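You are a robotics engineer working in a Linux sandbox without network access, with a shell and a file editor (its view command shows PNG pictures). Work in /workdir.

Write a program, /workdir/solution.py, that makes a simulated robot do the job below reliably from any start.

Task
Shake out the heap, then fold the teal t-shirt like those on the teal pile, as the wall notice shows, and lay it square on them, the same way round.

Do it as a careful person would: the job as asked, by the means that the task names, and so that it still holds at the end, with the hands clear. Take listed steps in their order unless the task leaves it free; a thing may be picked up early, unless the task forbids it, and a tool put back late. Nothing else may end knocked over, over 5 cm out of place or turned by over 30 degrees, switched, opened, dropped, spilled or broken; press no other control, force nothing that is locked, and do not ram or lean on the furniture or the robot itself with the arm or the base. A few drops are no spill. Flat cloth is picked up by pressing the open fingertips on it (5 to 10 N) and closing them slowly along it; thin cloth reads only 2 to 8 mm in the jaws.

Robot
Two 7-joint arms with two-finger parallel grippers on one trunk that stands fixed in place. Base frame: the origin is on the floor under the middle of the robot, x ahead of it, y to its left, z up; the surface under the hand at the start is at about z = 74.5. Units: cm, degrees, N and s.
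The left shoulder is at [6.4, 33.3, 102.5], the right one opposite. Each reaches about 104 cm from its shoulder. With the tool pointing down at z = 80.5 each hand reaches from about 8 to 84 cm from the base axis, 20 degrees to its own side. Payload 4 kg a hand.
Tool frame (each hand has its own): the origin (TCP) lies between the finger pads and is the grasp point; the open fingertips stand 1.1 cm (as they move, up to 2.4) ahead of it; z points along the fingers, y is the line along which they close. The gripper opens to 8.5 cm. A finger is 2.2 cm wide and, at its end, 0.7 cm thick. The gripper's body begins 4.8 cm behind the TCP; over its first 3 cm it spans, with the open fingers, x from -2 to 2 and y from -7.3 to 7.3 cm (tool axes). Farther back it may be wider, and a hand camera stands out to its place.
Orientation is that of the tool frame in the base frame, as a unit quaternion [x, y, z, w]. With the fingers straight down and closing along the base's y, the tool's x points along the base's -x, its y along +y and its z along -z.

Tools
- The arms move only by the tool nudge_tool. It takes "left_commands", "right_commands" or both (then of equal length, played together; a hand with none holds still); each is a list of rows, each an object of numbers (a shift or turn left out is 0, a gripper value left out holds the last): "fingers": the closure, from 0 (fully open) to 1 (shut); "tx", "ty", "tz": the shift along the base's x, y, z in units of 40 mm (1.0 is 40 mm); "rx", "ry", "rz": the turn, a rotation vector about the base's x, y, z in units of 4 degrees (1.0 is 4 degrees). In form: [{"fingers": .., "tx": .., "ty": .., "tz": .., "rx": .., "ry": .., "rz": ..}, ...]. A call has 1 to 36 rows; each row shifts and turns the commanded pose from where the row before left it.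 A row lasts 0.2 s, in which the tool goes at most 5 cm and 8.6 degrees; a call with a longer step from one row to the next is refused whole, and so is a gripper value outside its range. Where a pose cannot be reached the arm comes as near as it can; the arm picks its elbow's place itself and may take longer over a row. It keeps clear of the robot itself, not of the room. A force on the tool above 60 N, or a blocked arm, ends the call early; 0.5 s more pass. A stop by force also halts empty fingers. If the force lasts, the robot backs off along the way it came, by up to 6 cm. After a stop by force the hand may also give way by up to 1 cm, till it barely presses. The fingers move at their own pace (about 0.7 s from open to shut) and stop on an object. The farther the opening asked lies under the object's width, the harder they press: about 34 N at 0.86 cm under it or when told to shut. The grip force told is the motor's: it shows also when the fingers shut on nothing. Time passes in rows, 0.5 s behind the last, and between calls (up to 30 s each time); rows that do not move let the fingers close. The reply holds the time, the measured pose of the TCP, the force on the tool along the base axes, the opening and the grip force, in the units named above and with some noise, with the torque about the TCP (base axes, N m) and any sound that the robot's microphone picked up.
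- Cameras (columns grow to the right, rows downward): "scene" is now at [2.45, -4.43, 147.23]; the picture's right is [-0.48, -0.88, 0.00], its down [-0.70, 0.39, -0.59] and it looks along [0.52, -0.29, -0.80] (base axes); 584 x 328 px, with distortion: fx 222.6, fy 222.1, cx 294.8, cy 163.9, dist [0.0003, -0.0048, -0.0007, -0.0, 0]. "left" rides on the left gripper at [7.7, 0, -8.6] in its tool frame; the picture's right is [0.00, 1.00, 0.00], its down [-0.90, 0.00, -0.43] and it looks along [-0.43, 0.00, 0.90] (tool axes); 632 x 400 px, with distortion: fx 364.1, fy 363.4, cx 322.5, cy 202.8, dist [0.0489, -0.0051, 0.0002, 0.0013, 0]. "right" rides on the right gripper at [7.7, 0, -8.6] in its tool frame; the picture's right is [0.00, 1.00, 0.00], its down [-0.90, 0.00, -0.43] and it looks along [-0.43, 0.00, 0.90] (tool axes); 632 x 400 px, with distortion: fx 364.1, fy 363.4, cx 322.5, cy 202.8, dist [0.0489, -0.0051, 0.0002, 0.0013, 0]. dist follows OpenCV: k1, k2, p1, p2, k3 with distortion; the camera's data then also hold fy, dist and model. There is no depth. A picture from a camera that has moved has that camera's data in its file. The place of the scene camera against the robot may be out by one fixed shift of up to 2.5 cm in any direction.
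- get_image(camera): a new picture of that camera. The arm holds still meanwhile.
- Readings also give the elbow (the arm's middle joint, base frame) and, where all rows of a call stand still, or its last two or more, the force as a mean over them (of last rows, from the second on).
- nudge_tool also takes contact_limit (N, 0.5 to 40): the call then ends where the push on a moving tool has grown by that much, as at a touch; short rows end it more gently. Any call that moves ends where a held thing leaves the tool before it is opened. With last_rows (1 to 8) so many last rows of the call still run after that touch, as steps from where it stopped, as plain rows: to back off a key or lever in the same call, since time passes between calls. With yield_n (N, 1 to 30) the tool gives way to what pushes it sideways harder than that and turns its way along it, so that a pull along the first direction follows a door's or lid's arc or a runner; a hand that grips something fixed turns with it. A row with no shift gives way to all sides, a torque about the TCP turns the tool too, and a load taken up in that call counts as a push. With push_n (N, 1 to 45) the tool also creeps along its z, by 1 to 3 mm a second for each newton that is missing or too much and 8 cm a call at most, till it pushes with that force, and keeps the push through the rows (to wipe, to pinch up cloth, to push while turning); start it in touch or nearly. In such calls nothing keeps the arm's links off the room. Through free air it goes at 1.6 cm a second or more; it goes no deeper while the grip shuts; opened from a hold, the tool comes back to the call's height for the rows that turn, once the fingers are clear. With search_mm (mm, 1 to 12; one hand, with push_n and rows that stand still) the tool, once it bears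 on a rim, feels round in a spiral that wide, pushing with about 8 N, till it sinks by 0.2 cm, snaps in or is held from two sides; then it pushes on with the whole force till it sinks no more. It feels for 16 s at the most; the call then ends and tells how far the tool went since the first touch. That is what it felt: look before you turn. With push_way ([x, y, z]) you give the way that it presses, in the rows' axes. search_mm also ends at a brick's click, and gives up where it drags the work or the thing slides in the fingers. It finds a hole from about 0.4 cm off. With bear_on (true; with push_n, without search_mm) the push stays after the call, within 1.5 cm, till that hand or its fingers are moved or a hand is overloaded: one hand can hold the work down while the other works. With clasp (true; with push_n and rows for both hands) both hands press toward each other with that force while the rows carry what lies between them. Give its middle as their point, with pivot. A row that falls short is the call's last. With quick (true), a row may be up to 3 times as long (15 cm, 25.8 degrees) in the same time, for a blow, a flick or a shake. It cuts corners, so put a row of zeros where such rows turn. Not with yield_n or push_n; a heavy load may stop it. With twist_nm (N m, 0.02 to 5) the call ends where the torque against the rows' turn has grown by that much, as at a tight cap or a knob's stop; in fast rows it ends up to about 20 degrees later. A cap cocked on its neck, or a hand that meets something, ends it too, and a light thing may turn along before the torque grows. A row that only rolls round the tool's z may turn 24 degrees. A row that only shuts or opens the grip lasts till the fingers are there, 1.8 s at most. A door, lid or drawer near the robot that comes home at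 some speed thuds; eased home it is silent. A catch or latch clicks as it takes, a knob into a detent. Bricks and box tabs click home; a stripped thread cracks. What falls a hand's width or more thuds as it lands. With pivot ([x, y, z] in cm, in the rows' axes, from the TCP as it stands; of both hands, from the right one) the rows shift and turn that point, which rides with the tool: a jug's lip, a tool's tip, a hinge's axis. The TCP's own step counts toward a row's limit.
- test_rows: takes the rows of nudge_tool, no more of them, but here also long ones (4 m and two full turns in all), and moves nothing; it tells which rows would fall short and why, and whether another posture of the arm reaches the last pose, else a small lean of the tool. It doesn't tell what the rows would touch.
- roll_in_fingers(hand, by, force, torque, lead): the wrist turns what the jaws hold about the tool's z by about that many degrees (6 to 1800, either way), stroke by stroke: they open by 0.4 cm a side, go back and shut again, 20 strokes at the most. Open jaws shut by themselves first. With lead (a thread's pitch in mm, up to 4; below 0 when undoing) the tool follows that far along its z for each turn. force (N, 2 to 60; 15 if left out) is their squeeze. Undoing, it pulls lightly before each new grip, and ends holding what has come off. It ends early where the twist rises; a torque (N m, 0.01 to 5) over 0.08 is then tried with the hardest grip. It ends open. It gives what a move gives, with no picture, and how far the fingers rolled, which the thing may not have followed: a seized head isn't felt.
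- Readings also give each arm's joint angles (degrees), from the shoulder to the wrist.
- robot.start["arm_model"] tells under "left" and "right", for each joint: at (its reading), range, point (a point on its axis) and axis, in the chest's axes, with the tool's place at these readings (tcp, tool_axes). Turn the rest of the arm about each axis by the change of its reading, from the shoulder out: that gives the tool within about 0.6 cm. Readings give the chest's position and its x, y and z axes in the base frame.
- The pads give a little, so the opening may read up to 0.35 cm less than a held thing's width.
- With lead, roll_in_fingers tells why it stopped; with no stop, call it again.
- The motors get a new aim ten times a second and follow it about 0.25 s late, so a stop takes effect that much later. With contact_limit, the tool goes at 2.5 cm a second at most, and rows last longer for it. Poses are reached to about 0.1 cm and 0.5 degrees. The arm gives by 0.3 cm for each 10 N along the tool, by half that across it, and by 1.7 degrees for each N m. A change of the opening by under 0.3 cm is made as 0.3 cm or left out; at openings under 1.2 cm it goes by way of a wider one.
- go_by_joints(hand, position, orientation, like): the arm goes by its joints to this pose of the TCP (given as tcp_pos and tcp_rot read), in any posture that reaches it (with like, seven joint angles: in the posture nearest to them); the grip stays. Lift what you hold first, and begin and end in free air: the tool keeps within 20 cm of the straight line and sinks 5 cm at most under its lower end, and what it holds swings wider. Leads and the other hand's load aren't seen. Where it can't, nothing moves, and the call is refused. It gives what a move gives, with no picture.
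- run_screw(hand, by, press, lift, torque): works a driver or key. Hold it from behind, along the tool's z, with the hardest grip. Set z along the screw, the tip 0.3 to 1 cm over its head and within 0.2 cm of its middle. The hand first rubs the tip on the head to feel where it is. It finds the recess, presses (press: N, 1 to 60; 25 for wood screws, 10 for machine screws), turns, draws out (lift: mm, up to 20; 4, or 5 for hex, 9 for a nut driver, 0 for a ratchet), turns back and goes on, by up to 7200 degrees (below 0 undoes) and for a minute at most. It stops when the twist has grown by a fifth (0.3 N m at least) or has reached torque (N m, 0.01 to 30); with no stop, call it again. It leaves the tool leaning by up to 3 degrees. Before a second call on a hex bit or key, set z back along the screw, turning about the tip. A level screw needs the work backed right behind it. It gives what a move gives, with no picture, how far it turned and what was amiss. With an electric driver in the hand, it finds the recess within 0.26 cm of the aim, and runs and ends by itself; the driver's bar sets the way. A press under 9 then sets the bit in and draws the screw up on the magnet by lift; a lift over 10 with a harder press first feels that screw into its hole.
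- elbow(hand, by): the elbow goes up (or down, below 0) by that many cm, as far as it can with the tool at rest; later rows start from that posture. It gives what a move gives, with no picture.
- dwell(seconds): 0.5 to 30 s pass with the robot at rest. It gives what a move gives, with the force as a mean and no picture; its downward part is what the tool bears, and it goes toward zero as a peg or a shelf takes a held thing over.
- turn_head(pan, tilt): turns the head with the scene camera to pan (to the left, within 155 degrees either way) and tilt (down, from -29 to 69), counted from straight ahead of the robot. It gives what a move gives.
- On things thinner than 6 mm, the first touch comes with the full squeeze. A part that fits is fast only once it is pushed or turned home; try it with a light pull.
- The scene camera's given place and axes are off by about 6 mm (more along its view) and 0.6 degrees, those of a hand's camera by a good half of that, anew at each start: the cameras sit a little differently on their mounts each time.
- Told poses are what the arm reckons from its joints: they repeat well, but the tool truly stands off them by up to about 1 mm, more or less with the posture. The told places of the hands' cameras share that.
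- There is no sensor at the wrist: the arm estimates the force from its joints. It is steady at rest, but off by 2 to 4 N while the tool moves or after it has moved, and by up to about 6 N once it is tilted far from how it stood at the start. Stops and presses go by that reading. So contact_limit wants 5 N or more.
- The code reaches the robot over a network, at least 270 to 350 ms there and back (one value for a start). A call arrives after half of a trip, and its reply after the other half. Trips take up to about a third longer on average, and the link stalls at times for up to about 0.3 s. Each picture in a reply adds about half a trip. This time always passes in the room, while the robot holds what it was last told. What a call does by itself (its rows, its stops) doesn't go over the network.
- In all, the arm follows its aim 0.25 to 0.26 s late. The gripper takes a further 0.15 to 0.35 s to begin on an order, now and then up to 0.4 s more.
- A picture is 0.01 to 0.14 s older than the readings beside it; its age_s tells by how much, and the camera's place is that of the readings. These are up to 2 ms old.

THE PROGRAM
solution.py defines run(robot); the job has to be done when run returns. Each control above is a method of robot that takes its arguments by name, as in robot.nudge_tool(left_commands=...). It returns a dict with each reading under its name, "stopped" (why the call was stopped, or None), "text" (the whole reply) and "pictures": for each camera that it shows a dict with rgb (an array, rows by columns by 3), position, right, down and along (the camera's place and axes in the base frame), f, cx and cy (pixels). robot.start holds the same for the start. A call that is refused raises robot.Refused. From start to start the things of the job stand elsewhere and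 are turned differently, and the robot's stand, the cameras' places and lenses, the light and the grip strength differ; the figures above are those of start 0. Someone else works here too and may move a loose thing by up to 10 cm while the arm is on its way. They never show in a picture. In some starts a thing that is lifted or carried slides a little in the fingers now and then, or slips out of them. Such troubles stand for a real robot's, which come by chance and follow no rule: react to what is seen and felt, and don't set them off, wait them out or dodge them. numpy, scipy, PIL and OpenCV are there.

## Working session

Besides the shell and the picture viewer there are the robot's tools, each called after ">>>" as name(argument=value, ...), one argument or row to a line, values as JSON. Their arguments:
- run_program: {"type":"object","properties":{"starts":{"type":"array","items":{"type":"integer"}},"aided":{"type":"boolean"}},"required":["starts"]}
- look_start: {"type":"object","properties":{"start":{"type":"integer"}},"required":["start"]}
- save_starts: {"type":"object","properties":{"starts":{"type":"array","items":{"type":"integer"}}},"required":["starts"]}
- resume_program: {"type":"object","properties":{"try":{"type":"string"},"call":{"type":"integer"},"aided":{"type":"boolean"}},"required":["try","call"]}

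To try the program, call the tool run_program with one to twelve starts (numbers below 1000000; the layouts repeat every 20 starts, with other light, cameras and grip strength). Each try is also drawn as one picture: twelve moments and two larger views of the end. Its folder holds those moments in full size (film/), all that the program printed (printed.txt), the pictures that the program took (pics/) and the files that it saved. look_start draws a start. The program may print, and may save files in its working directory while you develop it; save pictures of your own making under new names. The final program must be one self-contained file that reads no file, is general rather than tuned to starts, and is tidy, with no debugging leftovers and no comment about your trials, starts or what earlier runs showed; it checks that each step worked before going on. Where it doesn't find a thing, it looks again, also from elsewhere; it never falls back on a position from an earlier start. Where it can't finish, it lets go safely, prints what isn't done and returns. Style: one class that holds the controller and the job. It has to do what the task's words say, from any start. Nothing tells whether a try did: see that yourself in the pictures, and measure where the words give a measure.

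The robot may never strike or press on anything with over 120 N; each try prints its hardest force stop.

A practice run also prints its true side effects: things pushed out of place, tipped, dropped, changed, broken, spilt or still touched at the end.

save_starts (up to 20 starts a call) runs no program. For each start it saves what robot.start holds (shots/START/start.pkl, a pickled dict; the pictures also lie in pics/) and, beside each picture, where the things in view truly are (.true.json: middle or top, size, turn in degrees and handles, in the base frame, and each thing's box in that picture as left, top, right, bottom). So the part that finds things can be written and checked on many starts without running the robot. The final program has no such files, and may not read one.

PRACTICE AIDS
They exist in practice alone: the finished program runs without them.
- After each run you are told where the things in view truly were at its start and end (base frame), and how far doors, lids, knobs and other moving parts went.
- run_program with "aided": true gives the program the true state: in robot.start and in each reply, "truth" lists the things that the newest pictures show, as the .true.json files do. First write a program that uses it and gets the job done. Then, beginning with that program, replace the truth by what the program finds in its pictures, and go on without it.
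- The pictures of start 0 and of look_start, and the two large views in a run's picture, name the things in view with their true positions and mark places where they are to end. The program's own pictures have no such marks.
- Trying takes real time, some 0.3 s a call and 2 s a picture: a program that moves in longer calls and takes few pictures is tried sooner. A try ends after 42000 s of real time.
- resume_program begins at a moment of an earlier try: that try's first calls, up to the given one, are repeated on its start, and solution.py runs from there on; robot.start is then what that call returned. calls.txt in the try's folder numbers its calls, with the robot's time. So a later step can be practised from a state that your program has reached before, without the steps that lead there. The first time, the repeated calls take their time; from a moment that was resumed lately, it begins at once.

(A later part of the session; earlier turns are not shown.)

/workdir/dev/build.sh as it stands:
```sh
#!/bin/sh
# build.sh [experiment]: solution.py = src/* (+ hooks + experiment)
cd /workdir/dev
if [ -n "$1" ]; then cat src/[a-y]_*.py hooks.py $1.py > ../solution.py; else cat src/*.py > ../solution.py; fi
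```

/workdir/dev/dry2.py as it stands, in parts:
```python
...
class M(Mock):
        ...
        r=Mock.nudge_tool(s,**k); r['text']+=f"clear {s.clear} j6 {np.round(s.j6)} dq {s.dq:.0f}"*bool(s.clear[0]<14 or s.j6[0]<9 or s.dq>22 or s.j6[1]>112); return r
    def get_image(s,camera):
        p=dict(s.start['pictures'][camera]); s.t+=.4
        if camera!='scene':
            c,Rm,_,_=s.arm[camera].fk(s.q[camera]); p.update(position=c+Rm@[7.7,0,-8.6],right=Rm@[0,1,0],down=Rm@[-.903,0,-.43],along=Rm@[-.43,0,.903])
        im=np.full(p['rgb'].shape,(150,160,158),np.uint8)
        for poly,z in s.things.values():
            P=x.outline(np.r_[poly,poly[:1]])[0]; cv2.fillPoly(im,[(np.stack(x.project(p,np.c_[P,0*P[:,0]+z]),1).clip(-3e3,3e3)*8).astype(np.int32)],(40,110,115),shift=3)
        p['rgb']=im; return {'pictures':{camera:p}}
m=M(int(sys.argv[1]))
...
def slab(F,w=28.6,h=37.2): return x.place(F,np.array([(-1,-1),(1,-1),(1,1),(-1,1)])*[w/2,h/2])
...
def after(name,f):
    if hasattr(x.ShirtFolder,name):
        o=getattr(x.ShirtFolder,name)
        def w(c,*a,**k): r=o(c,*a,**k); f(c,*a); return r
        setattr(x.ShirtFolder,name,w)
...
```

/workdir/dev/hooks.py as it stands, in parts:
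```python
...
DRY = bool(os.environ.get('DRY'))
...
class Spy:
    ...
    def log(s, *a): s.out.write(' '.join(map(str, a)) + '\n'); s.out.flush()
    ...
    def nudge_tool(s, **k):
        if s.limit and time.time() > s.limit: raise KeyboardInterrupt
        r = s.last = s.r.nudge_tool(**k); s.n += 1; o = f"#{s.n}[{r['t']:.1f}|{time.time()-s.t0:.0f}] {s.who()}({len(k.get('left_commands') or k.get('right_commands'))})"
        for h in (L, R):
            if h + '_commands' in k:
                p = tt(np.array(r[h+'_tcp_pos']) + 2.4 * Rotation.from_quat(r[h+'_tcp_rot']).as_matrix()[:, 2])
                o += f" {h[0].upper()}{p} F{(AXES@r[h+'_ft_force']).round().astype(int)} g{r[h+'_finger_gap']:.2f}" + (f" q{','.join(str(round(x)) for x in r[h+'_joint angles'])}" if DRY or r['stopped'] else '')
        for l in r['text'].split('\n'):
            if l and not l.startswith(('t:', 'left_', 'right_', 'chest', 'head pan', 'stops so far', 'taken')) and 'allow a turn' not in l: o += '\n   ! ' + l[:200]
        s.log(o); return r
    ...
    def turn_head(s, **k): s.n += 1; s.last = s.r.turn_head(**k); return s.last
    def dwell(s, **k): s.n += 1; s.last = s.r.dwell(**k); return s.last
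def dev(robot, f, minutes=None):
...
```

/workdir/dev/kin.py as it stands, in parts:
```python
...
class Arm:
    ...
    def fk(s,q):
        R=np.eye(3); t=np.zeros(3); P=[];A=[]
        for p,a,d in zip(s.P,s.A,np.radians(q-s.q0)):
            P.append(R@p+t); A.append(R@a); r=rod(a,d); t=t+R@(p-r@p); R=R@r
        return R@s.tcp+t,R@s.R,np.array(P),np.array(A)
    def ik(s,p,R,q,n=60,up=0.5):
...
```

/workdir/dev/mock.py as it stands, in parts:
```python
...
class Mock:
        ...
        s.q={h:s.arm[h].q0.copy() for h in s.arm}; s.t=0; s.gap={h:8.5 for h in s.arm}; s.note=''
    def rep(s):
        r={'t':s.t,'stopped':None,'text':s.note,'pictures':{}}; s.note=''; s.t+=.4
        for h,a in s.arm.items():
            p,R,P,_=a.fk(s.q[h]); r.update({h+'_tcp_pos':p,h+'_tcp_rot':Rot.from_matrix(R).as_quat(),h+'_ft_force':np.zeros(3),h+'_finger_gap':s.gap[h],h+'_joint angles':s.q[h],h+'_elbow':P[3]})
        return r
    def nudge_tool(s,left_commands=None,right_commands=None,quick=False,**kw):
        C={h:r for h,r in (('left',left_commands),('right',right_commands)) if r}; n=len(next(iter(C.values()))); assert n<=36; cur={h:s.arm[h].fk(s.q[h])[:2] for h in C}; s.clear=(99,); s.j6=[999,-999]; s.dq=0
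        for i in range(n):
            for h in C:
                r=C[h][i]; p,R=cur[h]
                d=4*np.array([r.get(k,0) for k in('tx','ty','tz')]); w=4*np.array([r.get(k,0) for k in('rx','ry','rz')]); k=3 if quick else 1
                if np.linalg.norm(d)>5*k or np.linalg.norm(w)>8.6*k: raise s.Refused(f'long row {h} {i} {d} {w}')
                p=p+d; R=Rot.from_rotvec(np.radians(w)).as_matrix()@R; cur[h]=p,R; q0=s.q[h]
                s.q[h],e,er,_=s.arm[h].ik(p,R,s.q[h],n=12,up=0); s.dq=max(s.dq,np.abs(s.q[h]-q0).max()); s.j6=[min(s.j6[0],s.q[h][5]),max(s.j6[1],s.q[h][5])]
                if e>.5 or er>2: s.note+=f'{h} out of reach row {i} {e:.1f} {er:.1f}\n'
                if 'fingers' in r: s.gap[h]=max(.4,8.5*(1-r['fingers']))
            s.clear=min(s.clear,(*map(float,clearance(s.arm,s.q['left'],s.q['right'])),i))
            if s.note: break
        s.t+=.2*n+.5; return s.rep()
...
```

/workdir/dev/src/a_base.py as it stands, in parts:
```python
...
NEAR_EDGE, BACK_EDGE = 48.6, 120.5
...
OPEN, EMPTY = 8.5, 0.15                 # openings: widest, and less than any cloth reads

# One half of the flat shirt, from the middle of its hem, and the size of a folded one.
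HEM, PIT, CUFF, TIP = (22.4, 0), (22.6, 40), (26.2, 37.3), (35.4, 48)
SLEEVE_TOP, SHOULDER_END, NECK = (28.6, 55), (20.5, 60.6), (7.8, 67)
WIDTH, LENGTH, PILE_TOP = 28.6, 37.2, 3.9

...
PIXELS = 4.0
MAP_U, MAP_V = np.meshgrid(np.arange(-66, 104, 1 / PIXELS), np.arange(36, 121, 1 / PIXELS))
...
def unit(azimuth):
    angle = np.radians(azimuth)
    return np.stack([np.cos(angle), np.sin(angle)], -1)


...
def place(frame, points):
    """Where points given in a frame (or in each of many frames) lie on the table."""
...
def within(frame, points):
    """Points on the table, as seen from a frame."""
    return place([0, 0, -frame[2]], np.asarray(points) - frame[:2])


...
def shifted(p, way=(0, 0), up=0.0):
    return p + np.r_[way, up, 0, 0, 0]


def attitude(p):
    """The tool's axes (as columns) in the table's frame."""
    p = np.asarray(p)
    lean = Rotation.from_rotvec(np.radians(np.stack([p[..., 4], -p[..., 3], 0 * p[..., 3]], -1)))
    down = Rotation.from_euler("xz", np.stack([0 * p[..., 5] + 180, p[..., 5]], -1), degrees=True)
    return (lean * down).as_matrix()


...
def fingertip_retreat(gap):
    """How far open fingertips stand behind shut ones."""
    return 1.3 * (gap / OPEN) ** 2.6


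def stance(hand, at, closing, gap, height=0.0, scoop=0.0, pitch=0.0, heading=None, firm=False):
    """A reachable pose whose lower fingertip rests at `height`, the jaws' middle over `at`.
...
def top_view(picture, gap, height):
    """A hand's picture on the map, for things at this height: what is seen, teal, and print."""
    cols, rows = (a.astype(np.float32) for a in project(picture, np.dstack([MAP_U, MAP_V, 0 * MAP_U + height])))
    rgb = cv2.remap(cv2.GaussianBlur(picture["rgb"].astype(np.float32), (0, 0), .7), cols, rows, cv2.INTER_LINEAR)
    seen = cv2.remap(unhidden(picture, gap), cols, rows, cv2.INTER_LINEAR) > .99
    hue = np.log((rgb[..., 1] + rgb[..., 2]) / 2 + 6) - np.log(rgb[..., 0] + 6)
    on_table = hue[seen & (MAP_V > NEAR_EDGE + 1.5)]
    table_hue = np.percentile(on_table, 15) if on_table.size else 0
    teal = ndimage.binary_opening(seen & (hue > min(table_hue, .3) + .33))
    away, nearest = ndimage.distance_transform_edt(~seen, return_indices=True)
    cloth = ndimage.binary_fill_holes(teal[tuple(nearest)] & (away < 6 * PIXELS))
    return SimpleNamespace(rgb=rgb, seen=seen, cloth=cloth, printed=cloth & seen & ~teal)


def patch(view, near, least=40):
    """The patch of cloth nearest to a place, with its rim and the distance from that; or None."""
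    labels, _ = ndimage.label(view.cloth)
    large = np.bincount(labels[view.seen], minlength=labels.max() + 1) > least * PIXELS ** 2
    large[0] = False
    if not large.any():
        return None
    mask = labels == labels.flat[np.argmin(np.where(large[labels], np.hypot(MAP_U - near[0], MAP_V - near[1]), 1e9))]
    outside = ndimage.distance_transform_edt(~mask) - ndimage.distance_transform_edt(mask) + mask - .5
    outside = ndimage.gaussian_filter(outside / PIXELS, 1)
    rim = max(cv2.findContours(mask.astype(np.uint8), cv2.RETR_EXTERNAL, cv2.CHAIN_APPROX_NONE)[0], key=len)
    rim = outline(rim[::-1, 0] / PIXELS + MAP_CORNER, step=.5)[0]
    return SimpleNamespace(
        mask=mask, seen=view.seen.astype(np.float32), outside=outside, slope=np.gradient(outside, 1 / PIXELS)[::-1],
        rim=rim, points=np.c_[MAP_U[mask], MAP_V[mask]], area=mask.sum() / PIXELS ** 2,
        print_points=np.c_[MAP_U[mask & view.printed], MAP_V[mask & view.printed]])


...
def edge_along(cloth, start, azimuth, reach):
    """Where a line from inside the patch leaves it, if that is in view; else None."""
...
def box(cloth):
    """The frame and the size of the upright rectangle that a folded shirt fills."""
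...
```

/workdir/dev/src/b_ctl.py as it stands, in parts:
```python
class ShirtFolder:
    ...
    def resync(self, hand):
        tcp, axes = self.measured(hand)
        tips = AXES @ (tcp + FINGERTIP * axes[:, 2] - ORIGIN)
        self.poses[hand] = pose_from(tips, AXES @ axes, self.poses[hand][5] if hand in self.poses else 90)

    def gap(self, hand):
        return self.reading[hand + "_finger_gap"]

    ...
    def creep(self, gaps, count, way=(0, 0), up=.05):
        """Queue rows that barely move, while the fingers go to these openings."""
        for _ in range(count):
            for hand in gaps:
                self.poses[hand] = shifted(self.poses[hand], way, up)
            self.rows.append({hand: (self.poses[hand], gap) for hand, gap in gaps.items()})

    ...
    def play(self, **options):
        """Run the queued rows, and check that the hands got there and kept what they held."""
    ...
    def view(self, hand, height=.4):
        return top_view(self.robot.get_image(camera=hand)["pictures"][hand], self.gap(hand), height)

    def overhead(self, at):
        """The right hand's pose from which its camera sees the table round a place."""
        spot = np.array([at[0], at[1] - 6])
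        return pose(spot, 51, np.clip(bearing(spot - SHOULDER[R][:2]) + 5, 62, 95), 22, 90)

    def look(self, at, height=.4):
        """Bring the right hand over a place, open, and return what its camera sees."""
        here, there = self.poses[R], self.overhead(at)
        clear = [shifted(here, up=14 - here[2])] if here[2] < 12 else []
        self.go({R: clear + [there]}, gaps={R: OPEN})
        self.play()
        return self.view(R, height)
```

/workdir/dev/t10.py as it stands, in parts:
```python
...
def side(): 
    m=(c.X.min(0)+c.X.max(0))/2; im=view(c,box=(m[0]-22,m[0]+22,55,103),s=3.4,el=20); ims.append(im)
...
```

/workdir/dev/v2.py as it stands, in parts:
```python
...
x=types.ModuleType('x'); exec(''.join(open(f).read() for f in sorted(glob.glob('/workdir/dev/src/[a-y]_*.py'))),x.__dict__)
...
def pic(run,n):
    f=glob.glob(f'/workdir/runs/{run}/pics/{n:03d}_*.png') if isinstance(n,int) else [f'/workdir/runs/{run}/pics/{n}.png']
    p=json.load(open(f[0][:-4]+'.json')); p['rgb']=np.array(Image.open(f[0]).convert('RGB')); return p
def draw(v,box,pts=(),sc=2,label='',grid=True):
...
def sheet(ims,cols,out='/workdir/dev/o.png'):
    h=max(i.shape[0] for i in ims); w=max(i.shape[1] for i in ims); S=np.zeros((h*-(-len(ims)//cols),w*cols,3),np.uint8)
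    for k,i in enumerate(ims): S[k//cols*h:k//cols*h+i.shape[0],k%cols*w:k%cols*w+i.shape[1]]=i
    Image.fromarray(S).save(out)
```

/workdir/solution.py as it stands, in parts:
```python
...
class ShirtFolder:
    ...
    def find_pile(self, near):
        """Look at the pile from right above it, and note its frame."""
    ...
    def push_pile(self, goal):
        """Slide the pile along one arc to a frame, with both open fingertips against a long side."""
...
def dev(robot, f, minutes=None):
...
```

```bash
cd /workdir/dev; python3 - <<'E'
s=open('src/a_base.py').read()
s=s.replace("WIDTH, LENGTH, PILE_TOP = 28.6, 37.2, 3.9","WIDTH, LENGTH, PILE_TOP = 28.6, 36.0, 3.9")
old=s[s.index("    on_table = hue[seen"):s.index("def patch(")]
new='''    on_table = seen & (MAP_V > NEAR_EDGE + 1.5)
    table_hue = min(np.percentile(hue[on_table], 20), .2) if on_table.any() else 0
    teal = ndimage.binary_opening(seen & (hue > table_hue + .2))
    bare = on_table & (np.abs(hue - table_hue) < .03)
    printed = on_table & (hue < table_hue - .06) & (ndimage.distance_transform_edt(~teal) < 5 * PIXELS)
    printed = ndimage.binary_opening(printed & (rgb[..., 0] > (np.median(rgb[bare, 0]) if bare.any() else 150)))
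    away, nearest = ndimage.distance_transform_edt(~seen, return_indices=True)
    cloth = teal | ndimage.binary_dilation(printed, iterations=2)
    cloth = ndimage.binary_fill_holes(cloth[tuple(nearest)] & (away < 6 * PIXELS))
    return SimpleNamespace(rgb=rgb, seen=seen, cloth=cloth, printed=printed)


'''
s=s.replace(old,new)
open('src/a_base.py','w').write(s)
E
cat > src/c_grip.py <<'E'

    # ------------------------------------------------------------ gripping

    def bear(self, hands, force):
        """Lower or raise fingertips that touch until they press with about this force."""
        for _ in range(5):
            lack = {hand: force - self.reading[hand + "_ft_force"][2] for hand in hands}
            moves = {hand: shifted(self.poses[hand], up=-np.clip(n / 18, -1, .4))
                     for hand, n in lack.items() if abs(n) > 5}
            if not moves:
                return
            self.go(moves)
            self.play()

    def pinch(self, grips, gap, force=8.0, rise=2.0):
        """Press the open fingertips on the cloth and close them; try wider if they come up empty.

        `grips` holds the arguments of each hand's stance.
        """
        for wider in (0, 1.5, 3):
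            spots = {hand: stance(hand, gap=gap + wider, **grip) for hand, grip in grips.items()}
            opening = dict.fromkeys(spots, gap + wider)
            if wider:
                self.creep(opening, 4)
            else:
                self.go({hand: shifted(p, up=8) for hand, p in spots.items()}, gaps=opening)
            self.go({hand: shifted(p, up=2) for hand, p in spots.items()})
            self.go({hand: shifted(p, up=-force / 25) for hand, p in spots.items()}, step=1.5)
            self.play()
            self.bear(spots, force)
            self.creep(dict.fromkeys(spots, 0), 5, (.03, .03), .02)
            self.go({hand: shifted(self.poses[hand], up=rise + force / 25) for hand in spots})
            self.play()
            self.holding |= {hand for hand in spots if self.gap(hand) > EMPTY}
            grips = {hand: grip for hand, grip in grips.items() if hand not in self.holding}
            if not grips:
                return
        raise RuntimeError("the fingers did not get hold of the cloth")

    def release(self, hands, azimuth, stroke=0.0, gap=3.5):
        """Queue: open a little, stroke the held edge out toward `azimuth`, and rise."""
        self.creep(dict.fromkeys(hands, gap), 4, .15 * unit(azimuth), .02)
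        if stroke:
            self.go({hand: shifted(self.poses[hand], stroke * unit(azimuth)) for hand in hands}, step=2)
        self.go({hand: shifted(self.poses[hand], up=7) for hand in hands})

    def aside(self):
        """The left hand's way to its place off the table."""
        here = self.poses[L]
        return [np.r_[(here[:2] + PARKED[:2]) / 2, max(here[2], 15), (here[3:] + PARKED[3:]) / 2], PARKED]
E
python3 - <<'E'
s=open('/workdir/dev/src/b_ctl.py').read()
s=s.replace('''        """Bring the right hand over a place, open, and return what its camera sees."""
        here, there = self.poses[R], self.overhead(at)
        clear = [shifted(here, up=14 - here[2])] if here[2] < 12 else []
        self.go({R: clear + [there]}, gaps={R: OPEN})
''','''        """Bring the right hand over a place, open, and return what its camera sees."""
        here, there = self.poses[R], self.overhead(at)
        paths = {R: [shifted(here, up=max(0, 14 - here[2])), there]}
        if L not in self.holding and not np.allclose(self.poses[L], PARKED, atol=2):
            paths[L] = self.aside()
        self.go(paths, gaps={R: OPEN})
''')
s=s.replace("np.array([at[0], at[1] - 6])","np.array([at[0], at[1] - 6])")
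open('/workdir/dev/src/b_ctl.py','w').write(s)
s=open('/workdir/dev/src/a_base.py').read()
s=s.replace("# One half of the flat","PARKED = np.array([-34, 38, 16, 1, 15, 85])      # the left hand's pose when it is not needed\n\n# One half of the flat")
open('/workdir/dev/src/a_base.py','w').write(s)
E
cat > src/f_stack.py <<'E'

    # ------------------------------------------------------------ turning over onto the pile

    def find_package(self, near):
        """Look at the folded shirt from above: its patch, frame and size."""
        cloth = patch(self.look(near, 1.0), near, least=300)
        if cloth is None:
            raise RuntimeError("the folded shirt is not in view")
        return (cloth, *box(cloth))

    def slide_package(self, frame, size, goal):
        """Draw the folded shirt to the left under two fingertips, without turning it."""
        way = within(frame, goal)
        lead = 2.4 - size[0] / 2
        at = place(frame, [lead, np.clip(lead * way[1] / way[0], -6, 6)])
        start = stance(R, at, frame[2] + 90, OPEN, .75, heading=180, firm=True)
        self.go({R: [shifted(start, up=16), shifted(start, up=3)]}, gaps={R: OPEN})
        self.go({R: start}, step=2)
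        self.play()
        self.creep({R: OPEN}, 1, up=0)
        self.go({R: shifted(start, .05 * (goal - frame[:2]))})
        self.go({R: shifted(start, goal - frame[:2])}, step=3.5)
        self.play(push_n=7)
        self.resync(R)

    def turn_over(self, cloth, frame, size):
        """Take the left edge with both hands and swing it over, onto the pile's far side."""
        marks = {L: 3 - size[1] / 2, R: size[1] / 2 - 7}
        edges = {hand: edge_along(cloth, place(frame, [0, y]), frame[2] + 180, 22) for hand, y in marks.items()}
        if any(edge is None for edge in edges.values()):
            raise RuntimeError("the folded shirt's edge is not in view")
        self.pinch({hand: dict(at=edge + 1.2 * unit(frame[2]), closing=frame[2], scoop=8, firm=True)
                    for hand, edge in edges.items()}, 5.5, force=12, rise=1.5)
        radius, paths = size[0] - 3.5, {}
        for hand, y in marks.items():
            start, paths[hand] = self.poses[hand], []
            hinge = place(frame, [size[0] / 2, y])
            end = place(self.pile, [WIDTH / 2 - 3.5, y + (size[1] - LENGTH) / 2])
            lean = (-15, 0) if hand == R else (0, 10)
            for angle in range(20, 181, 20):
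                late = np.clip((angle - 70) / 80, 0, 1)
                reach = np.cos(np.radians(angle))
                at = hinge + reach * (start[:2] - hinge) if reach > 0 else hinge - reach * (end - hinge)
                height = .92 * radius * np.sin(np.radians(angle)) + 1.5 + late * (PILE_TOP + 1)
                paths[hand].append(np.r_[at, height, start[3:5] + angle / 180 * (lean - start[3:5]), start[5]])
        self.go(paths, step=4)
        self.release((L, R), self.pile[2], gap=4)
E
cat > x24.py <<'E'
def job(c):
    c.poses[L][5]=85
    cloth=patch(c.view(R,1.),(-9,69),300); frame,size=box(cloth)
    c.slide_package(frame,size,np.array([-24,69.]))
    cloth,frame,size=c.find_package(np.array([-24,69.]))
    home=c.find_pile(np.array([62,77.]))
    goal=lambda gap:np.r_[place(frame,[(size[0]+WIDTH)/2+gap,(LENGTH-size[1])/2]),frame[2]]
    c.push_pile(goal(8)); c.find_pile(goal(8)[:2]); c.robot.get_image(camera='scene')
    c.push_pile(goal(2)); c.find_pile(goal(2)[:2]); c.robot.get_image(camera='scene')
    go=c.go
    def spy(paths,**k):
        if k.get('step')==4:
            c.view(L); c.view(R); go({h:p[:3] for h,p in paths.items()},**k); c.play(); c.robot.get_image(camera='scene')
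            go({h:p[3:] for h,p in paths.items()},**k); c.play(); c.robot.get_image(camera='scene')
        else: go(paths,**k)
    c.go=spy
    c.turn_over(cloth,frame,size); c.find_package(c.pile[:2]); c.robot.get_image(camera='scene')
def run(robot): dev(robot,job)
E
cat > script.py <<'E'
if 'def slide_package' in open('/workdir/solution.py').read() and len(sys.argv)>2:
    m.things['shirt']=slab((-9.3,69,-6),30.5,35.2),1.
    after('slide_package',lambda c,f,s,g:m.things.update(shirt=(slab((*g,f[2]),*s),1.)))
    after('turn_over',lambda c,*a:m.things.pop('shirt'))
E
sh build.sh x24; python3 dry2.py 0 /tmp/e56.json; python3 - <<'E'
from v2 import *
p=x.stance('right',np.array([-30,80.]),0,5.5,scoop=8,firm=True); A=x.attitude(p); print(p)
for s in(-1,1): print(p[:3]-x.fingertip_retreat(5.5)*A[:,2]+s*A[:,1]*(5.5/2+.7))
E
```

```text
begin 16:17:35
#1 pic right
   box job [-9.3 69.  -6. ] [30.56, 35.45]
#2[4.5|0] slide_package(16) R[-22.2  69.   -0.5] F[0 0 0] g8.50 q-8,56,-16,74,16,52,28
#3[6.6|0] slide_package(6) R[-37.   69.   -0.6] F[0 0 0] g8.50 q5,71,-15,36,15,73,25
#4[10.5|0] look<find_package(15) L[-34.  38.  16.] F[0 0 0] g3.04 q61,35,40,90,-34,52,40 R[-24.  63.  51.] F[0 0 0] g8.50 q19,28,3,31,19,105,-53
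#5 pic right
   box find_package [-24.  69.  -6.] [30.65, 35.65]
#6[15.4|1] look<find_pile(18) R[62. 71. 51.] F[0 0 0] g8.50 q-80,32,49,29,-43,103,56
#7 pic right
   fit find_pile [65.7 75.5 -3.9] 0.99
#8[20.7|1] push_pile(20) R[81.5 78.3 -0.3] F[0 0 0] g8.50 q-79,82,62,27,-48,68,-40
#9[25.6|1] push_pile(20) R[32.6 67.1 -0.8] F[0 0 0] g8.50 q-29,52,55,113,-58,49,-24
#10[29.7|1] look<find_pile(16) R[13.4 59.2 51. ] F[0 0 0] g8.50 q32,-19,35,79,24,98,-35
#11 pic right
   fit find_pile [13.3 64.5 -6. ] 0.99
#12 pic scene
#13[36.2|1] push_pile(24) R[26.1 62.2 -0.8] F[0 0 0] g8.50 q97,-40,149,125,48,27,-128
#14[40.3|1] look<find_pile(16) R[ 7.4 59.9 51. ] F[0 0 0] g8.50 q44,-15,39,77,25,97,-42
#15 pic right
   fit find_pile [ 7.4 65.2 -6. ] 0.99
#16 pic scene
#17[45.6|1] pinch<turn_over(18) L[-39.6  56.4  -0.2] F[0 0 0] g5.50 q37,76,32,27,-44,74,30 R[-37.1  82.2   0.2] F[0 0 0] g5.50 q23,81,43,27,-8,68,-64
   ! clear (10.2, 2.2, 1.8, 13) j6 [53. 90.] dq 13
#18[46.7|1] bear<pinch(1) L[-39.6  56.4  -0.6] F[0 0 0] g5.50 q37,76,32,27,-44,74,30 R[-37.1  82.2  -0.2] F[0 0 0] g5.50 q23,82,43,27,-8,68,-64
   ! clear (10.4, 2.2, 1.8, 0) j6 [68. 74.] dq 0
#19[47.8|1] bear<pinch(1) L[-39.6  56.4  -1. ] F[0 0 0] g5.50 q37,77,32,28,-44,74,30 R[-37.1  82.2  -0.6] F[0 0 0] g5.50 q23,82,43,26,-8,67,-64
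   ! clear (10.4, 2.2, 1.8, 0) j6 [67. 74.] dq 0
#20[48.9|1] bear<pinch(1) L[-39.6  56.4  -1.4] F[0 0 0] g5.50 q37,77,32,28,-45,73,31 R[-37.1  82.2  -1. ] F[0 0 0] g5.50 q23,83,43,26,-8,67,-64
   ! clear (10.4, 2.2, 1.8, 0) j6 [67. 73.] dq 0
#21[50.0|1] bear<pinch(1) L[-39.6  56.4  -1.8] F[0 0 0] g5.50 q37,77,32,28,-45,73,31 R[-37.1  82.2  -1.4] F[0 0 0] g5.50 q23,83,43,26,-8,67,-65
   ! clear (10.4, 2.2, 1.8, 0) j6 [67. 73.] dq 0
#22[51.1|2] bear<pinch(1) L[-39.6  56.4  -2.2] F[0 0 0] g5.50 q37,78,32,28,-45,73,31 R[-37.1  82.2  -1.8] F[0 0 0] g5.50 q23,83,43,26,-8,67,-65
   ! clear (10.4, 2.2, 1.8, 0) j6 [67. 73.] dq 0
#23[53.2|2] pinch<turn_over(6) L[-39.4  56.5  -0.1] F[0 0 0] g0.40 q37,76,32,28,-45,74,31 R[-37.   82.3   0.3] F[0 0 0] g0.40 q23,81,43,27,-8,67,-64
   ! clear (10.4, 2.2, 1.8, 0) j6 [66. 74.] dq 2
#24 pic left
#25 pic right
#26[56.5|2] turn_over(8) L[-24.9  54.6  23.1] F[0 0 0] g0.40 q52,57,36,29,-39,87,15 R[-22.3  80.2  23.1] F[0 0 0] g0.40 q19,43,37,61,-10,65,-39
   ! clear (11.1, 2.2, 1.7, 0) j6 [65. 87.] dq 6
#27 pic scene
#28[60.6|2] turn_over(14) L[16.5 49.1  6.4] F[0 0 0] g0.40 q91,72,43,31,-33,65,-22 R[19.2 74.6  6.4] F[0 0 0] g0.40 q-39,40,27,98,-39,56,37
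   ! clear (4.3, 1.9, 0.3, 13) j6 [56. 88.] dq 7
#29 pic scene
#30[64.9|2] look<find_package(15) L[17.1 49.  13.5] F[0 0 0] g4.00 q93,67,44,31,-32,67,-23 R[ 7.4 59.2 51. ] F[0 0 0] g8.50 q0,-10,11,77,12,94,-30
   ! clear (3.1, 1.9, 0.4, 6) j6 [56. 94.] dq 9
#31 pic right
   box find_package [ 7.4 66.  -6. ] [29.73, 38.82]
#32 pic scene
[-30.   80.6   0.2   7.9   9.   90.6]
[-33.4  80.5   0.2]
[-26.6  80.5   1.1]
```

```bash
cd /workdir/dev; cat ../runs/023_start2/end.json; echo; cat ../runs/023_start3/end.json; echo; cp ../runs/023_start2/solution.py ../solution.py; PILE="(65.9,77.6,9.4)" python3 dry2.py 2 | tail -3;  PILE="(53.2,72.2,-.8)" python3 dry2.py 3 | tail -3; sed -n 1,200p kin.py | head -60
```

```text
{"left_finger_gap": 8.53, "left_joint angles": [50.0, 28.2, 21.4, 83.5, -17.6, 56.5, 26.0], "right_finger_gap": 8.53, "right_joint angles": [-110.0, 37.6, -56.8, 24.6, 33.7, 96.9, 37.6]}
{"left_finger_gap": 8.51, "left_joint angles": [50.1, 28.2, 21.4, 83.7, -17.3, 56.4, 25.7], "right_finger_gap": 8.51, "right_joint angles": [-83.5, 15.3, 12.4, 49.8, -11.4, 94.8, 47.3]}
#14[40.4|1] look<find_pile(14) R[65.9 71.5 51. ] F[0 0 0] g8.50 q-111,40,-71,25,46,99,35
#15 pic right
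   fit find_pile [65.9 77.5  9.5] 1.0
#14[39.0|1] look<find_pile(15) R[53.2 66.1 51. ] F[0 0 0] g8.50 q-73,16,30,51,-18,95,51
#15 pic right
   fit find_pile [53.2 72.1 -0.8] 0.99
import numpy as np, pickle
from scipy.spatial.transform import Rotation as Rot
V=np.array([.70711,-.70711,0]);U=np.array([-.70711,-.70711,0]);Z=np.array([0,0,1.])
def T(u,v,z): return U*u+V*v+Z*z
def toT(p): p=np.asarray(p,float); return np.stack([p@U,p@V,p[...,2]],-1)
def frame(z,x):
    z=np.array(z,float); z/=np.linalg.norm(z); x=np.array(x,float); x=x-z*(x@z); x/=np.linalg.norm(x)
    return np.array([x,np.cross(z,x),z]).T
def tool(az,tilt,roll=0):
    """fingers lean by tilt toward table azimuth az (0 = +u, 90 = +v); camera on top"""
    a,t=np.radians([az,tilt]); h=U*np.cos(a)+V*np.sin(a)
    R=frame(h*np.sin(t)-Z*np.cos(t),h*np.cos(t)+Z*np.sin(t))
    return R@Rot.from_rotvec([0,0,np.radians(roll)]).as_matrix()
def rod(a,t):
    K=np.array([[0,-a[2],a[1]],[a[2],0,-a[0]],[-a[1],a[0],0]]); return np.eye(3)+np.sin(t)*K+(1-np.cos(t))*K@K
class Arm:
    def __init__(s,start,h):
        m=start['arm_model'][h]; c=np.array(start['chest position'])
        s.q0=np.array(m['at']); s.lim=np.array(m['range']); s.P=np.array(m['point'])+c; s.A=np.array(m['axis']); s.A/=np.linalg.norm(s.A,axis=1)[:,None]
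        s.tcp=np.array(m['tcp'])+c; s.R=np.array(m['tool_axes']).T; s.sh=s.P[1]
    def fk(s,q):
        R=np.eye(3); t=np.zeros(3); P=[];A=[]
        for p,a,d in zip(s.P,s.A,np.radians(q-s.q0)):
            P.append(R@p+t); A.append(R@a); r=rod(a,d); t=t+R@(p-r@p); R=R@r
        return R@s.tcp+t,R@s.R,np.array(P),np.array(A)
    def ik(s,p,R,q,n=60,up=0.5):
        q=np.array(q,float)
        for i in range(n):
            p1,R1,P,A=s.fk(q)
            e=np.r_[p-p1,30*Rot.from_matrix(R@R1.T).as_rotvec()]
            J=np.r_[np.cross(A,p1-P).T,30*A.T]
            Ji=J.T@np.linalg.inv(J@J.T+4*np.eye(6))
            g=np.zeros(7); g[:3]=np.cross(A[:3],P[3]-P[:3])[:,2]*0.01*up*(i<n-10)
            d=Ji@e+g-Ji@(J@g); d*=min(1,.3/np.abs(d).max())
            q=np.clip(q+np.degrees(d),s.lim[:,0],s.lim[:,1])
        p1,R1,P,A=s.fk(q)
        return q,np.linalg.norm(p-p1),np.degrees(np.linalg.norm(Rot.from_matrix(R@R1.T).as_rotvec())),P
def links(arm,q):
    p,R,P,_=arm.fk(q); s=np.linspace(0,1,12)[:,None]
    return np.vstack([P[1]+(P[3]-P[1])*s,P[3]+(P[5]-P[3])*s,P[5]+(p-R[:,2]*5-P[5])*s])
def clearance(arms,ql,qr):
    a,b=links(arms['left'],ql),links(arms['right'],qr); d=np.linalg.norm(a[:,None]-b,axis=2); i,j=np.unravel_index(d.argmin(),d.shape)
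    return round(float(d.min()),1),round(i/12,1),round(j/12,1)
```

```bash
cd /workdir/dev; python3 - <<'E'
s=open('src/b_ctl.py').read()
s=s.replace('''        self.play()
        return self.view(R, height)
''','''        self.play()
        for hand in {L, R} - self.holding:
            _, pitch, roll = self.reading[hand + "_joint angles"][:3]
            if abs(np.sin(np.radians(pitch)) * np.sin(np.radians(roll))) > .2:     # the elbow leans out
                self.reading = self.robot.elbow(hand=hand, by=20)
        return self.view(R, height)
''').replace("for hand in {L, R} - self.holding:","for hand in sorted({L, R} - self.holding):")
open('src/b_ctl.py','w').write(s)
s=open('hooks.py').read()
s=s.replace("    def dwell(s","""    def elbow(s, **k):
        s.n += 1; s.last = r = s.r.elbow(**k); s.log(f"#{s.n}[{r['t']:.1f}] elbow {k} q{np.round(r[k['hand']+'_joint angles'])} {r['stopped']}"); return r
    def dwell(s""").replace(" if DRY or r['stopped'] else '')"," if DRY or r['stopped'] or len(k.get(h+'_commands')) > 9 else '')")
open('hooks.py','w').write(s)
s=open('dry2.py').read()
s=s.replace("    def get_image(s,camera):","""    def rep(s):
        r=Mock.rep(s)
        for h in s.arm:
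            c,Rm,_,_=s.arm[h].fk(s.q[h]); z=c[2]-74.5+(2.4-x.fingertip_retreat(s.gap[h]))*Rm[2,2]-1.1*abs(Rm[2,0])-(s.gap[h]/2+.7)*abs(Rm[2,1]); r[h+'_ft_force']=np.array([0,0,max(0,-24*z)])
        return r
    def elbow(s,hand,by):
        c,Rm,_,_=s.arm[hand].fk(s.q[hand]); s.q[hand]=s.arm[hand].ik(c,Rm,s.q[hand],n=150,up=.5)[0]; s.t+=2; return s.rep()
    def get_image(s,camera):""")
open('dry2.py','w').write(s)
s=open('mock.py').read()
s=s.replace("n=12,up=0)","n=12,up=.02)")
open('mock.py','w').write(s)
s=open('src/f_stack.py').read()
s=s.replace("lean = (-15, 0) if hand == R else (0, 10)","lean = (-15, 0) if hand == R else (17, 28)")
open('src/f_stack.py','w').write(s)
s=open('x24.py').read()
s=s.replace("np.array([-24,69.])","np.array([-26,72.])")
open('x24.py','w').write(s)
E
sh build.sh x24; python3 dry2.py 0 /tmp/e56.json
```

```text
begin 16:18:26
#1 pic right
   box job [-9.3 69.  -6. ] [30.56, 35.45]
#2[4.5|0] slide_package(16) R[-22.   71.3  -0.6] F[0 0 0] g8.50 q-9,57,-15,71,16,54,31
#3[6.8|0] slide_package(7) R[-38.7  74.3  -0.6] F[0 0 0] g8.50 q3,76,-14,24,14,75,30
#4[10.5|1] look<find_package(14) L[-34.  38.  16.] F[0 0 0] g3.04 q61,35,39,90,-34,51,39 R[-26.  66.  51.] F[0 0 0] g8.50 q18,32,4,26,20,104,-52
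#5[12.9] elbow {'hand': 'left', 'by': 20} q[41. 31.  6. 89. -9. 46. 20.] None
#6 pic right
   box find_package [-26.  72.  -6.] [30.65, 35.66]
#7[18.0|1] look<find_pile(19) R[62. 71. 51.] F[0 0 0] g8.50 q-81,32,47,29,-41,103,55
#8[20.4] elbow {'hand': 'right', 'by': 20} q[-90.  30.  15.  28. -19. 100.  49.] None
#9 pic right
   fit find_pile [65.7 75.5 -3.9] 0.99
#10[25.9|1] push_pile(21) R[78.4 76.9 -0.5] F[0 0 0] g8.50 q-85,77,31,27,-21,70,-43
#11[30.8|1] push_pile(20) R[30.5 69.2 -0.8] F[0 0 0] g8.50 q-45,42,23,110,-29,33,-54
#12[34.9|1] look<find_pile(16) R[11.4 62.2 51. ] F[0 0 0] g8.50 q-13,-8,12,75,7,92,-18
#13 pic right
   fit find_pile [11.4 67.5 -6. ] 0.99
#14 pic scene
#15[41.4|2] push_pile(24) R[24.1 65.2 -0.8] F[0 0 0] g8.50 q-38,38,21,120,-30,27,-59
#16[45.5|2] look<find_pile(16) R[ 5.5 62.9 51. ] F[0 0 0] g8.50 q0,-5,14,72,10,92,-28
#17 pic right
   fit find_pile [ 5.4 68.2 -6. ] 0.99
#18 pic scene
#19[50.8|2] pinch<turn_over(18) L[-41.6  59.6  -0.1] F[ 0  0 13] g5.50 q29,76,1,27,-17,64,27 R[-38.9  85.1   0.3] F[ 0  0 13] g5.50 q19,83,14,26,34,63,-81
   ! clear (9.2, 2.3, 1.8, 17) j6 [46. 86.] dq 15
#20[52.9|2] pinch<turn_over(6) L[-41.5  59.8   2. ] F[0 0 0] g0.40 q29,74,1,27,-18,65,26 R[-38.8  85.3   2.4] F[0 0 0] g0.40 q19,81,14,27,34,64,-80
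   ! clear (9.1, 2.3, 1.8, 3) j6 [63. 65.] dq 2
#21 pic left
#22 pic right
#23[56.0|3] turn_over(7) L[-26.9  57.7  23.1] F[0 0 0] g0.40 q40,53,2,37,-17,71,14 R[-24.2  83.2  23.1] F[0 0 0] g0.40 q4,42,2,61,25,59,-61
   ! clear (10.9, 2.3, 1.8, 0) j6 [59. 71.] dq 6
#24 pic scene
#25[60.1|3] turn_over(14) L[14.6 52.1  6.4] F[0 0 0] g0.40 q78,61,7,56,-12,31,-18 R[17.2 77.6  6.4] F[0 0 0] g0.40 q-59,41,-10,92,-11,50,10
#26 pic scene
#27[64.4|3] look<find_package(15) L[15.2 52.1 13.5] F[0 0 0] g4.00 q79,56,8,52,-11,40,-20 R[ 5.4 62.2 51. ] F[0 0 0] g8.50 q-41,-5,-22,72,6,92,-25
#28 pic right
   box find_package [ 5.4 69.  -6. ] [29.77, 38.84]
#29 pic scene
```

```bash
cd /workdir/dev; sed -i 's/closing=frame\[2\], scoop=8, firm=True)/closing=frame[2], scoop=8, pitch=15, firm=True)/' src/f_stack.py; sed -i 's/np.array(\[-26,72.\])/np.array([-24.5,71.])/g' x24.py; sh build.sh x24; python3 dry2.py 0 /tmp/e56.json | tail -14
```

```text
#20[52.5|2] pinch<turn_over(6) L[-39.9  58.8   2. ] F[0 0 0] g0.40 q31,74,2,26,-16,68,24 R[-37.2  84.3   2.4] F[0 0 0] g0.40 q17,79,11,26,32,67,-75
   ! clear (10.1, 2.3, 1.8, 0) j6 [66. 68.] dq 2
#21 pic left
#22 pic right
#23[55.6|3] turn_over(7) L[-25.4  56.7  23.1] F[0 0 0] g0.40 q41,53,2,36,-16,73,12 R[-22.7  82.2  23.1] F[0 0 0] g0.40 q2,42,1,60,23,63,-58
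   ! clear (11.8, 2.3, 1.8, 0) j6 [63. 73.] dq 6
#24 pic scene
#25[59.7|3] turn_over(14) L[16.  51.1  6.4] F[0 0 0] g0.40 q80,60,8,57,-11,31,-20 R[18.7 76.7  6.4] F[0 0 0] g0.40 q-61,40,-10,93,-11,49,13
#26 pic scene
#27[64.0|3] look<find_package(15) L[16.6 51.1 13.5] F[0 0 0] g4.00 q81,56,9,52,-10,39,-22 R[ 6.9 61.2 51. ] F[0 0 0] g8.50 q-45,-7,-22,74,4,92,-21
   ! clear (13.4, 2.2, 0.2, 5) j6 [31. 92.] dq 7
#28 pic right
   box find_package [ 6.9 68.  -6. ] [29.75, 38.81]
#29 pic scene
```

```bash
cd /workdir/dev; python3 - <<'E'
from v2 import *
for h,at in (('left',(-40,58.5)),('right',(-37.3,84))):
  for sc in (0,8):
    p=x.stance(h,np.array(at),-6,5.5,scoop=sc,pitch=15,firm=True); A=x.attitude(p); print(h,p,p[:3]-33.35*A[:,2])
E
```

```text
left [-39.9  59.4  -0.1   1.6  14.9  84. ] [-40.8  50.8  32.1]
left [-39.9  59.4   0.4   9.4  15.1  85.1] [-45.3  50.7  32.1]
right [-37.2  84.9   0.1   2.6  24.9  84. ] [-38.7  70.9  30.3]
right [-37.2  84.9   0.8  10.8  38.2  86.8] [-43.   64.4  26.5]
```

```bash
cd /workdir/dev; sed -i 's/scoop=8, pitch=15, firm=True)/scoop=8, pitch=25, firm=True)/' src/f_stack.py; sed -i 's/np.array(\[-24.5,71.\])/np.array([-24,70.])/g' x24.py; sh build.sh x24; python3 dry2.py 0 /tmp/e56.json | tail -14 | grep -B1 '!'
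```

```text
#25[59.9|3] turn_over(14) L[16.5 50.1  6.4] F[0 0 0] g0.40 q81,60,8,59,-11,30,-22 R[19.2 75.7  6.4] F[0 0 0] g0.40 q-61,39,-8,95,-13,49,15
   ! clear (13.7, 2.1, 0.2, 13) j6 [30. 64.] dq 7
--
#27[64.2|3] look<find_package(15) L[17.1 50.1 13.5] F[0 0 0] g4.00 q82,55,9,54,-10,38,-23 R[ 7.4 60.2 51. ] F[0 0 0] g8.50 q-45,-9,-21,75,3,92,-20
   ! clear (12.6, 2.2, 0.2, 5) j6 [30. 92.] dq 7
```

>>> resume_program(
  try="020_start0",
  call=56,
  aided=true,
)

```text
start 0: the program ran to its end; ended at 245 s after 30 calls; force stops 0; side effects: shop pile was pushed out of place; picture: runs/024_start0/film.png
truly, at the start (base frame, cm): teal t-shirt middle [60.8, -42.1, 78.9], its own corners (two of the hem, then the upper outer ends) [[53.6, -36.0, 74.9], [62.9, -41.5, 74.7], [46.3, -45.3, 75.7], [60.2, -33.0, 74.6]], the middle of its top edge [66.3, -52.1, 75.0], 12% lying open
truly, at the end (base frame, cm): teal t-shirt middle [41.6, -51.2, 79.7], its own corners (two of the hem, then the upper outer ends) [[60.1, -50.6, 75.2], [40.0, -69.5, 79.2], [39.1, -60.4, 80.2], [53.1, -50.0, 79.8]], the middle of its top edge [51.9, -62.6, 78.6], 32% lying open; folded teal t-shirt middle [41.4, -53.8, 77.4], turned -139.0 degrees; folded teal t-shirt middle [41.3, -54.6, 75.4], turned -140.0 degrees
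```

```bash
cd /workdir; cut -c1-260 runs/024_start0/log.txt | sed 's/shirt \[\[.*neck//'; ls runs/024_start0/pics | grep png | tr '\n' ' '; cat dev/mont.py
```

```text
begin 16:19:37
#1 pic right  [-7.6 85.7  0.5] open 0.31 top 5.6
   box job [-9.4 69.1 -6. ] [30.87, 35.56]
#2[178.4|50] slide_package(16) R[-22.4  69.9  -0.3] F[ 0 -1  7] g8.52 q-9,56,-16,72,17,54,29
#3[180.5|142] slide_package(6) R[-36.9  70.9  -0.4] F[5 0 7] g8.56
#4[184.4|210] look<find_package(15) R[-24.1  63.9  50.7] F[-1  0  1] g8.52 q19,28,5,32,18,103,-53
#5[186.5] elbow {'hand': 'left', 'by': 20} q[ 45.  32.  17.  89. -19.  48.  30.] None
#6 pic right  [-21.5  86.5   0.3] open 0.31 top 5.4
   box find_package [-23.4  70.   -6. ] [31.32, 35.32]
#7[191.9|232] look<find_pile(18) R[62.1 71.  50.9] F[-3  0 -1] g8.52 q-80,32,47,30,-42,102,56
#8[193.6] elbow {'hand': 'right', 'by': 20} q[-85.  30.  31.  29. -30. 100.  53.] None
#9 pic right
   fit find_pile [65.4 76.1 -6. ] 0.85
#10[199.2|257] push_pile(20) R[81.3 78.7 -0.2] F[ 4 -1  3] g8.52 q-80,80,48,26,-31,65,-47
#11[204.2|291] push_pile(20) R[33.6 68.6 -0.9] F[-1  1  1] g8.52 q-40,46,37,109,-42,40,-38
#12[208.3|306] look<find_pile(16) R[14.3 60.4 51. ] F[-1  0  0] g8.52 q1,-13,23,78,12,93,-20
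#13 pic right
   fit find_pile [14.7 68.5 -6.1] 0.75
#14 pic scene
#15[215.4|339] push_pile(24) R[27.8 70.  -0.9] F[-1  0  0] g8.52 q-31,46,40,110,-45,41,-43
#16[219.6|354] look<find_pile(16) R[ 8.4 61.  51.1] F[-1  0  0] g8.52 q17,-10,28,76,15,94,-30
#17 pic right
   fit find_pile [ 8.5 67.4 -5.4] 0.76
#18 pic scene
#19[225.6|412] pinch<turn_over(18) L[-39.8  58.    0.5] F[1 0 7] g5.56 q31,66,5,53,-30,44,38 R[-36.5  83.1   0.7] F[-2  0  7] g5.56 q18,79,26,26,10,67,-68
#20[227.8|525] pinch<turn_over(6) L[-39.6  58.    1.7] F[0 2 2] g0.40 R[-36.   83.2   1.7] F[-4 -1  1] g0.53
#21 pic left  [-23.1  87.    0.2] open 0.3 top 5.4
#22 pic right
#23[232.1|749] turn_over(7) L[-24.6  55.9  23.6] F[2 1 0] g0.40 R[-21.4  81.   23.7] F[-3  0  0] g0.53
#24 pic scene  [-20.4  86.4   8.7] open 0.15 top 26.7 pile [ 8.8 67.3 -4. ] [ 9.4 67.8 -5. ]
#25[236.5|954] turn_over(14) L[18.  51.5  6.6] F[0 1 1] g0.40 q84,62,16,53,-21,34,-17 R[20.2 76.7  6.4] F[0 1 1] g0.53 q-50,40,10,93,-26,54,27
#26 pic scene  [ 7.6 81.   4.1] open 0.28 top 10.2 pile [ 8.8 67.3 -4. ] [ 9.4 67.8 -5. ]
#27[241.9|1124] look<find_package(15) L[18.3 51.3 13.3] F[0 0 0] g4.00 q85,59,18,47,-20,43,-20 R[ 8.5 61.5 51. ] F[-1 -1  2] g8.52 q-24,-7,-2,75,6,92,-22
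#28[243.1] elbow {'hand': 'left', 'by': 20} q[ 85.  59.  18.  47. -20.  43. -20.] None
#29 pic right  [ 7.6 81.   4.1] open 0.32 top 8.4 pile [ 8.8 67.3 -4. ] [ 9.4 67.8 -5. ]
   box find_package [ 7.  66.7 -4.5] [37.24, 36.94]
#30 pic scene
085_right.png 086_right.png 092_right.png 095_right.png 100_right.png 101_scene.png 104_right.png 105_scene.png 108_left.png 109_right.png 111_scene.png 113_scene.png 116_right.png 117_scene.png import sys,glob,cv2,numpy as np,os
# usage: mont.py run cols scale [filter substrings]
run=glob.glob('/workdir/runs/'+sys.argv[1]+'*')[0]; cols=int(sys.argv[2]); sc=float(sys.argv[3]); f=sys.argv[4:]
fs=sorted(glob.glob(run+'/pics/*.png'))
fs=[x for x in fs if (any(k in os.path.basename(x) for k in f) if f else not os.path.basename(x).startswith('000'))]
ims=[]
for x in fs:
    a=cv2.imread(x); b=np.zeros((400,632,3),np.uint8); b[:a.shape[0],:a.shape[1]]=a
    b=cv2.resize(b,None,fx=sc,fy=sc,interpolation=cv2.INTER_AREA if sc<1 else cv2.INTER_CUBIC); cv2.putText(b,os.path.basename(x)[:-4],(3,14),0,.5,(0,255,255),1); ims.append(b)
ims+=[ims[0]*0]*(-len(ims)%cols)
cv2.imwrite('/workdir/dev/o.png',np.vstack([np.hstack(ims[i:i+cols]) for i in range(0,len(ims),cols)])); print(len(fs))
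```

```bash
cd /workdir/dev; python3 mont.py 024 2 1 092 108 109 111 113 116
```

```text
6
```

View /workdir/dev/o.png

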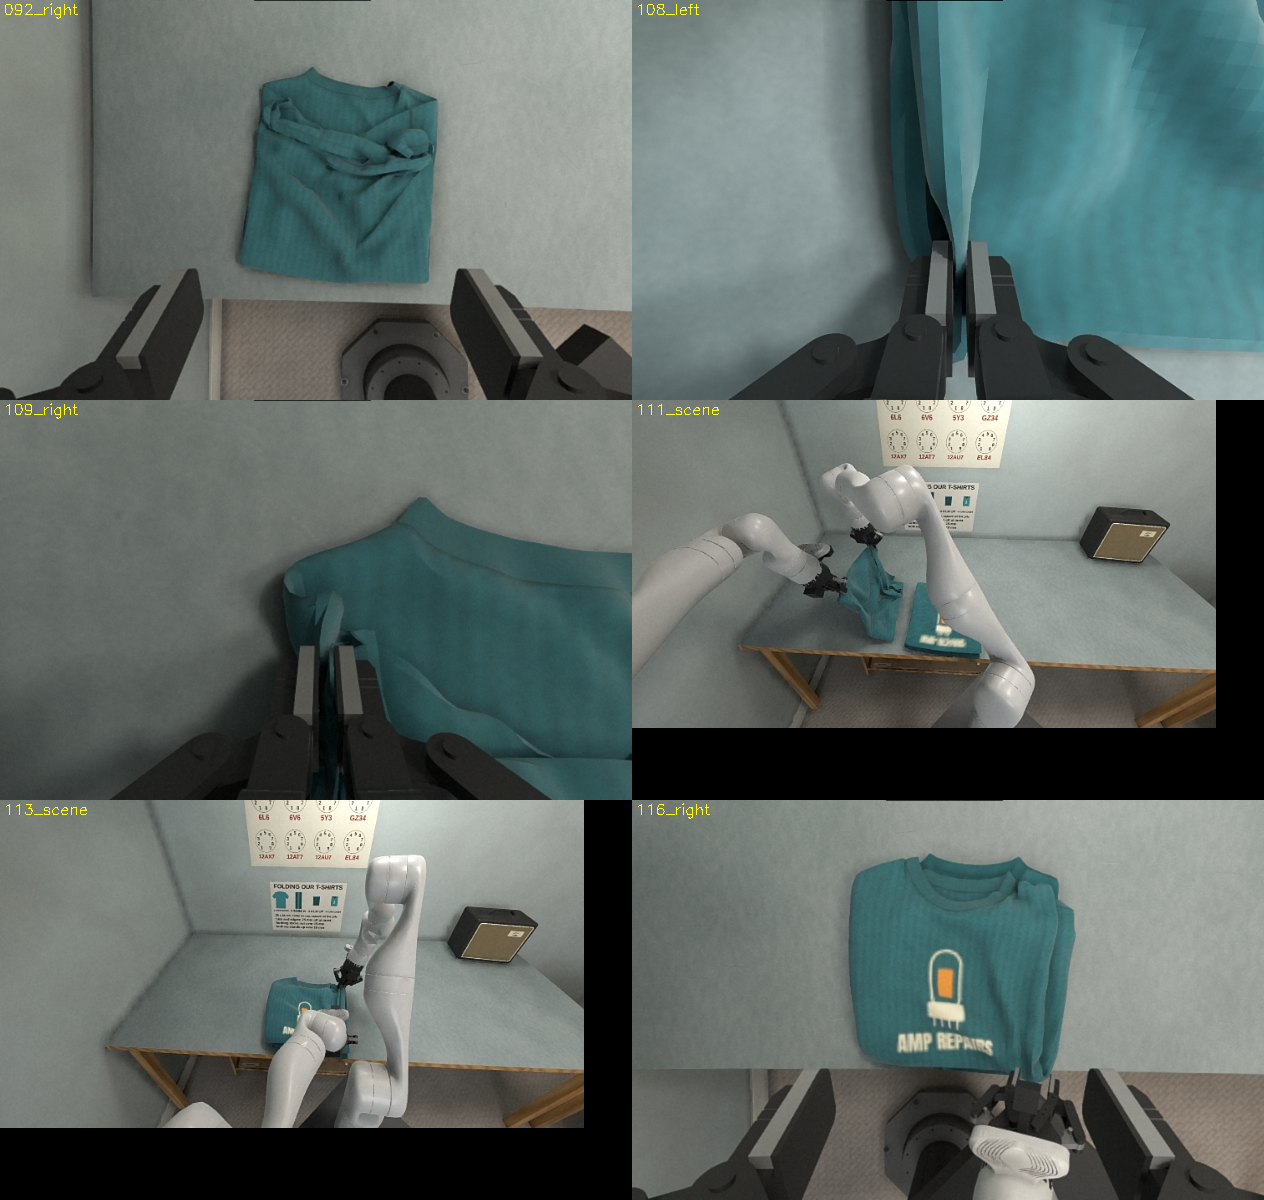

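```bash
cd /workdir/dev; ls ../runs/024_start0/film; python3 - <<'E'
from v2 import *
v=x.top_view(pic('024_start0',104),8.5,3.3); c0=x.patch(v,(8,67))
v=x.top_view(pic('024_start0',116),8.5,5); 
a=draw(v,(-16,30,44,90),[c0.rim],sc=3)
im=Image.open('/workdir/runs/024_start0/pics/117_scene.png').crop((230,150,380,280)).resize((600,520),Image.BICUBIC)
im2=Image.open('/workdir/runs/024_start0/pics/111_scene.png').crop((190,120,360,270)).resize((600,520),Image.BICUBIC)
sheet([a,np.array(im)[...,:3],np.array(im2)[...,:3]],3)
E
```

```text
00_173s.png
01_184s.png
02_184s.png
03_199s.png
04_209s.png
05_221s.png
06_221s.png
07_233s.png
08_237s.png
09_244s.png
10_244s.png
11_245s.png
```

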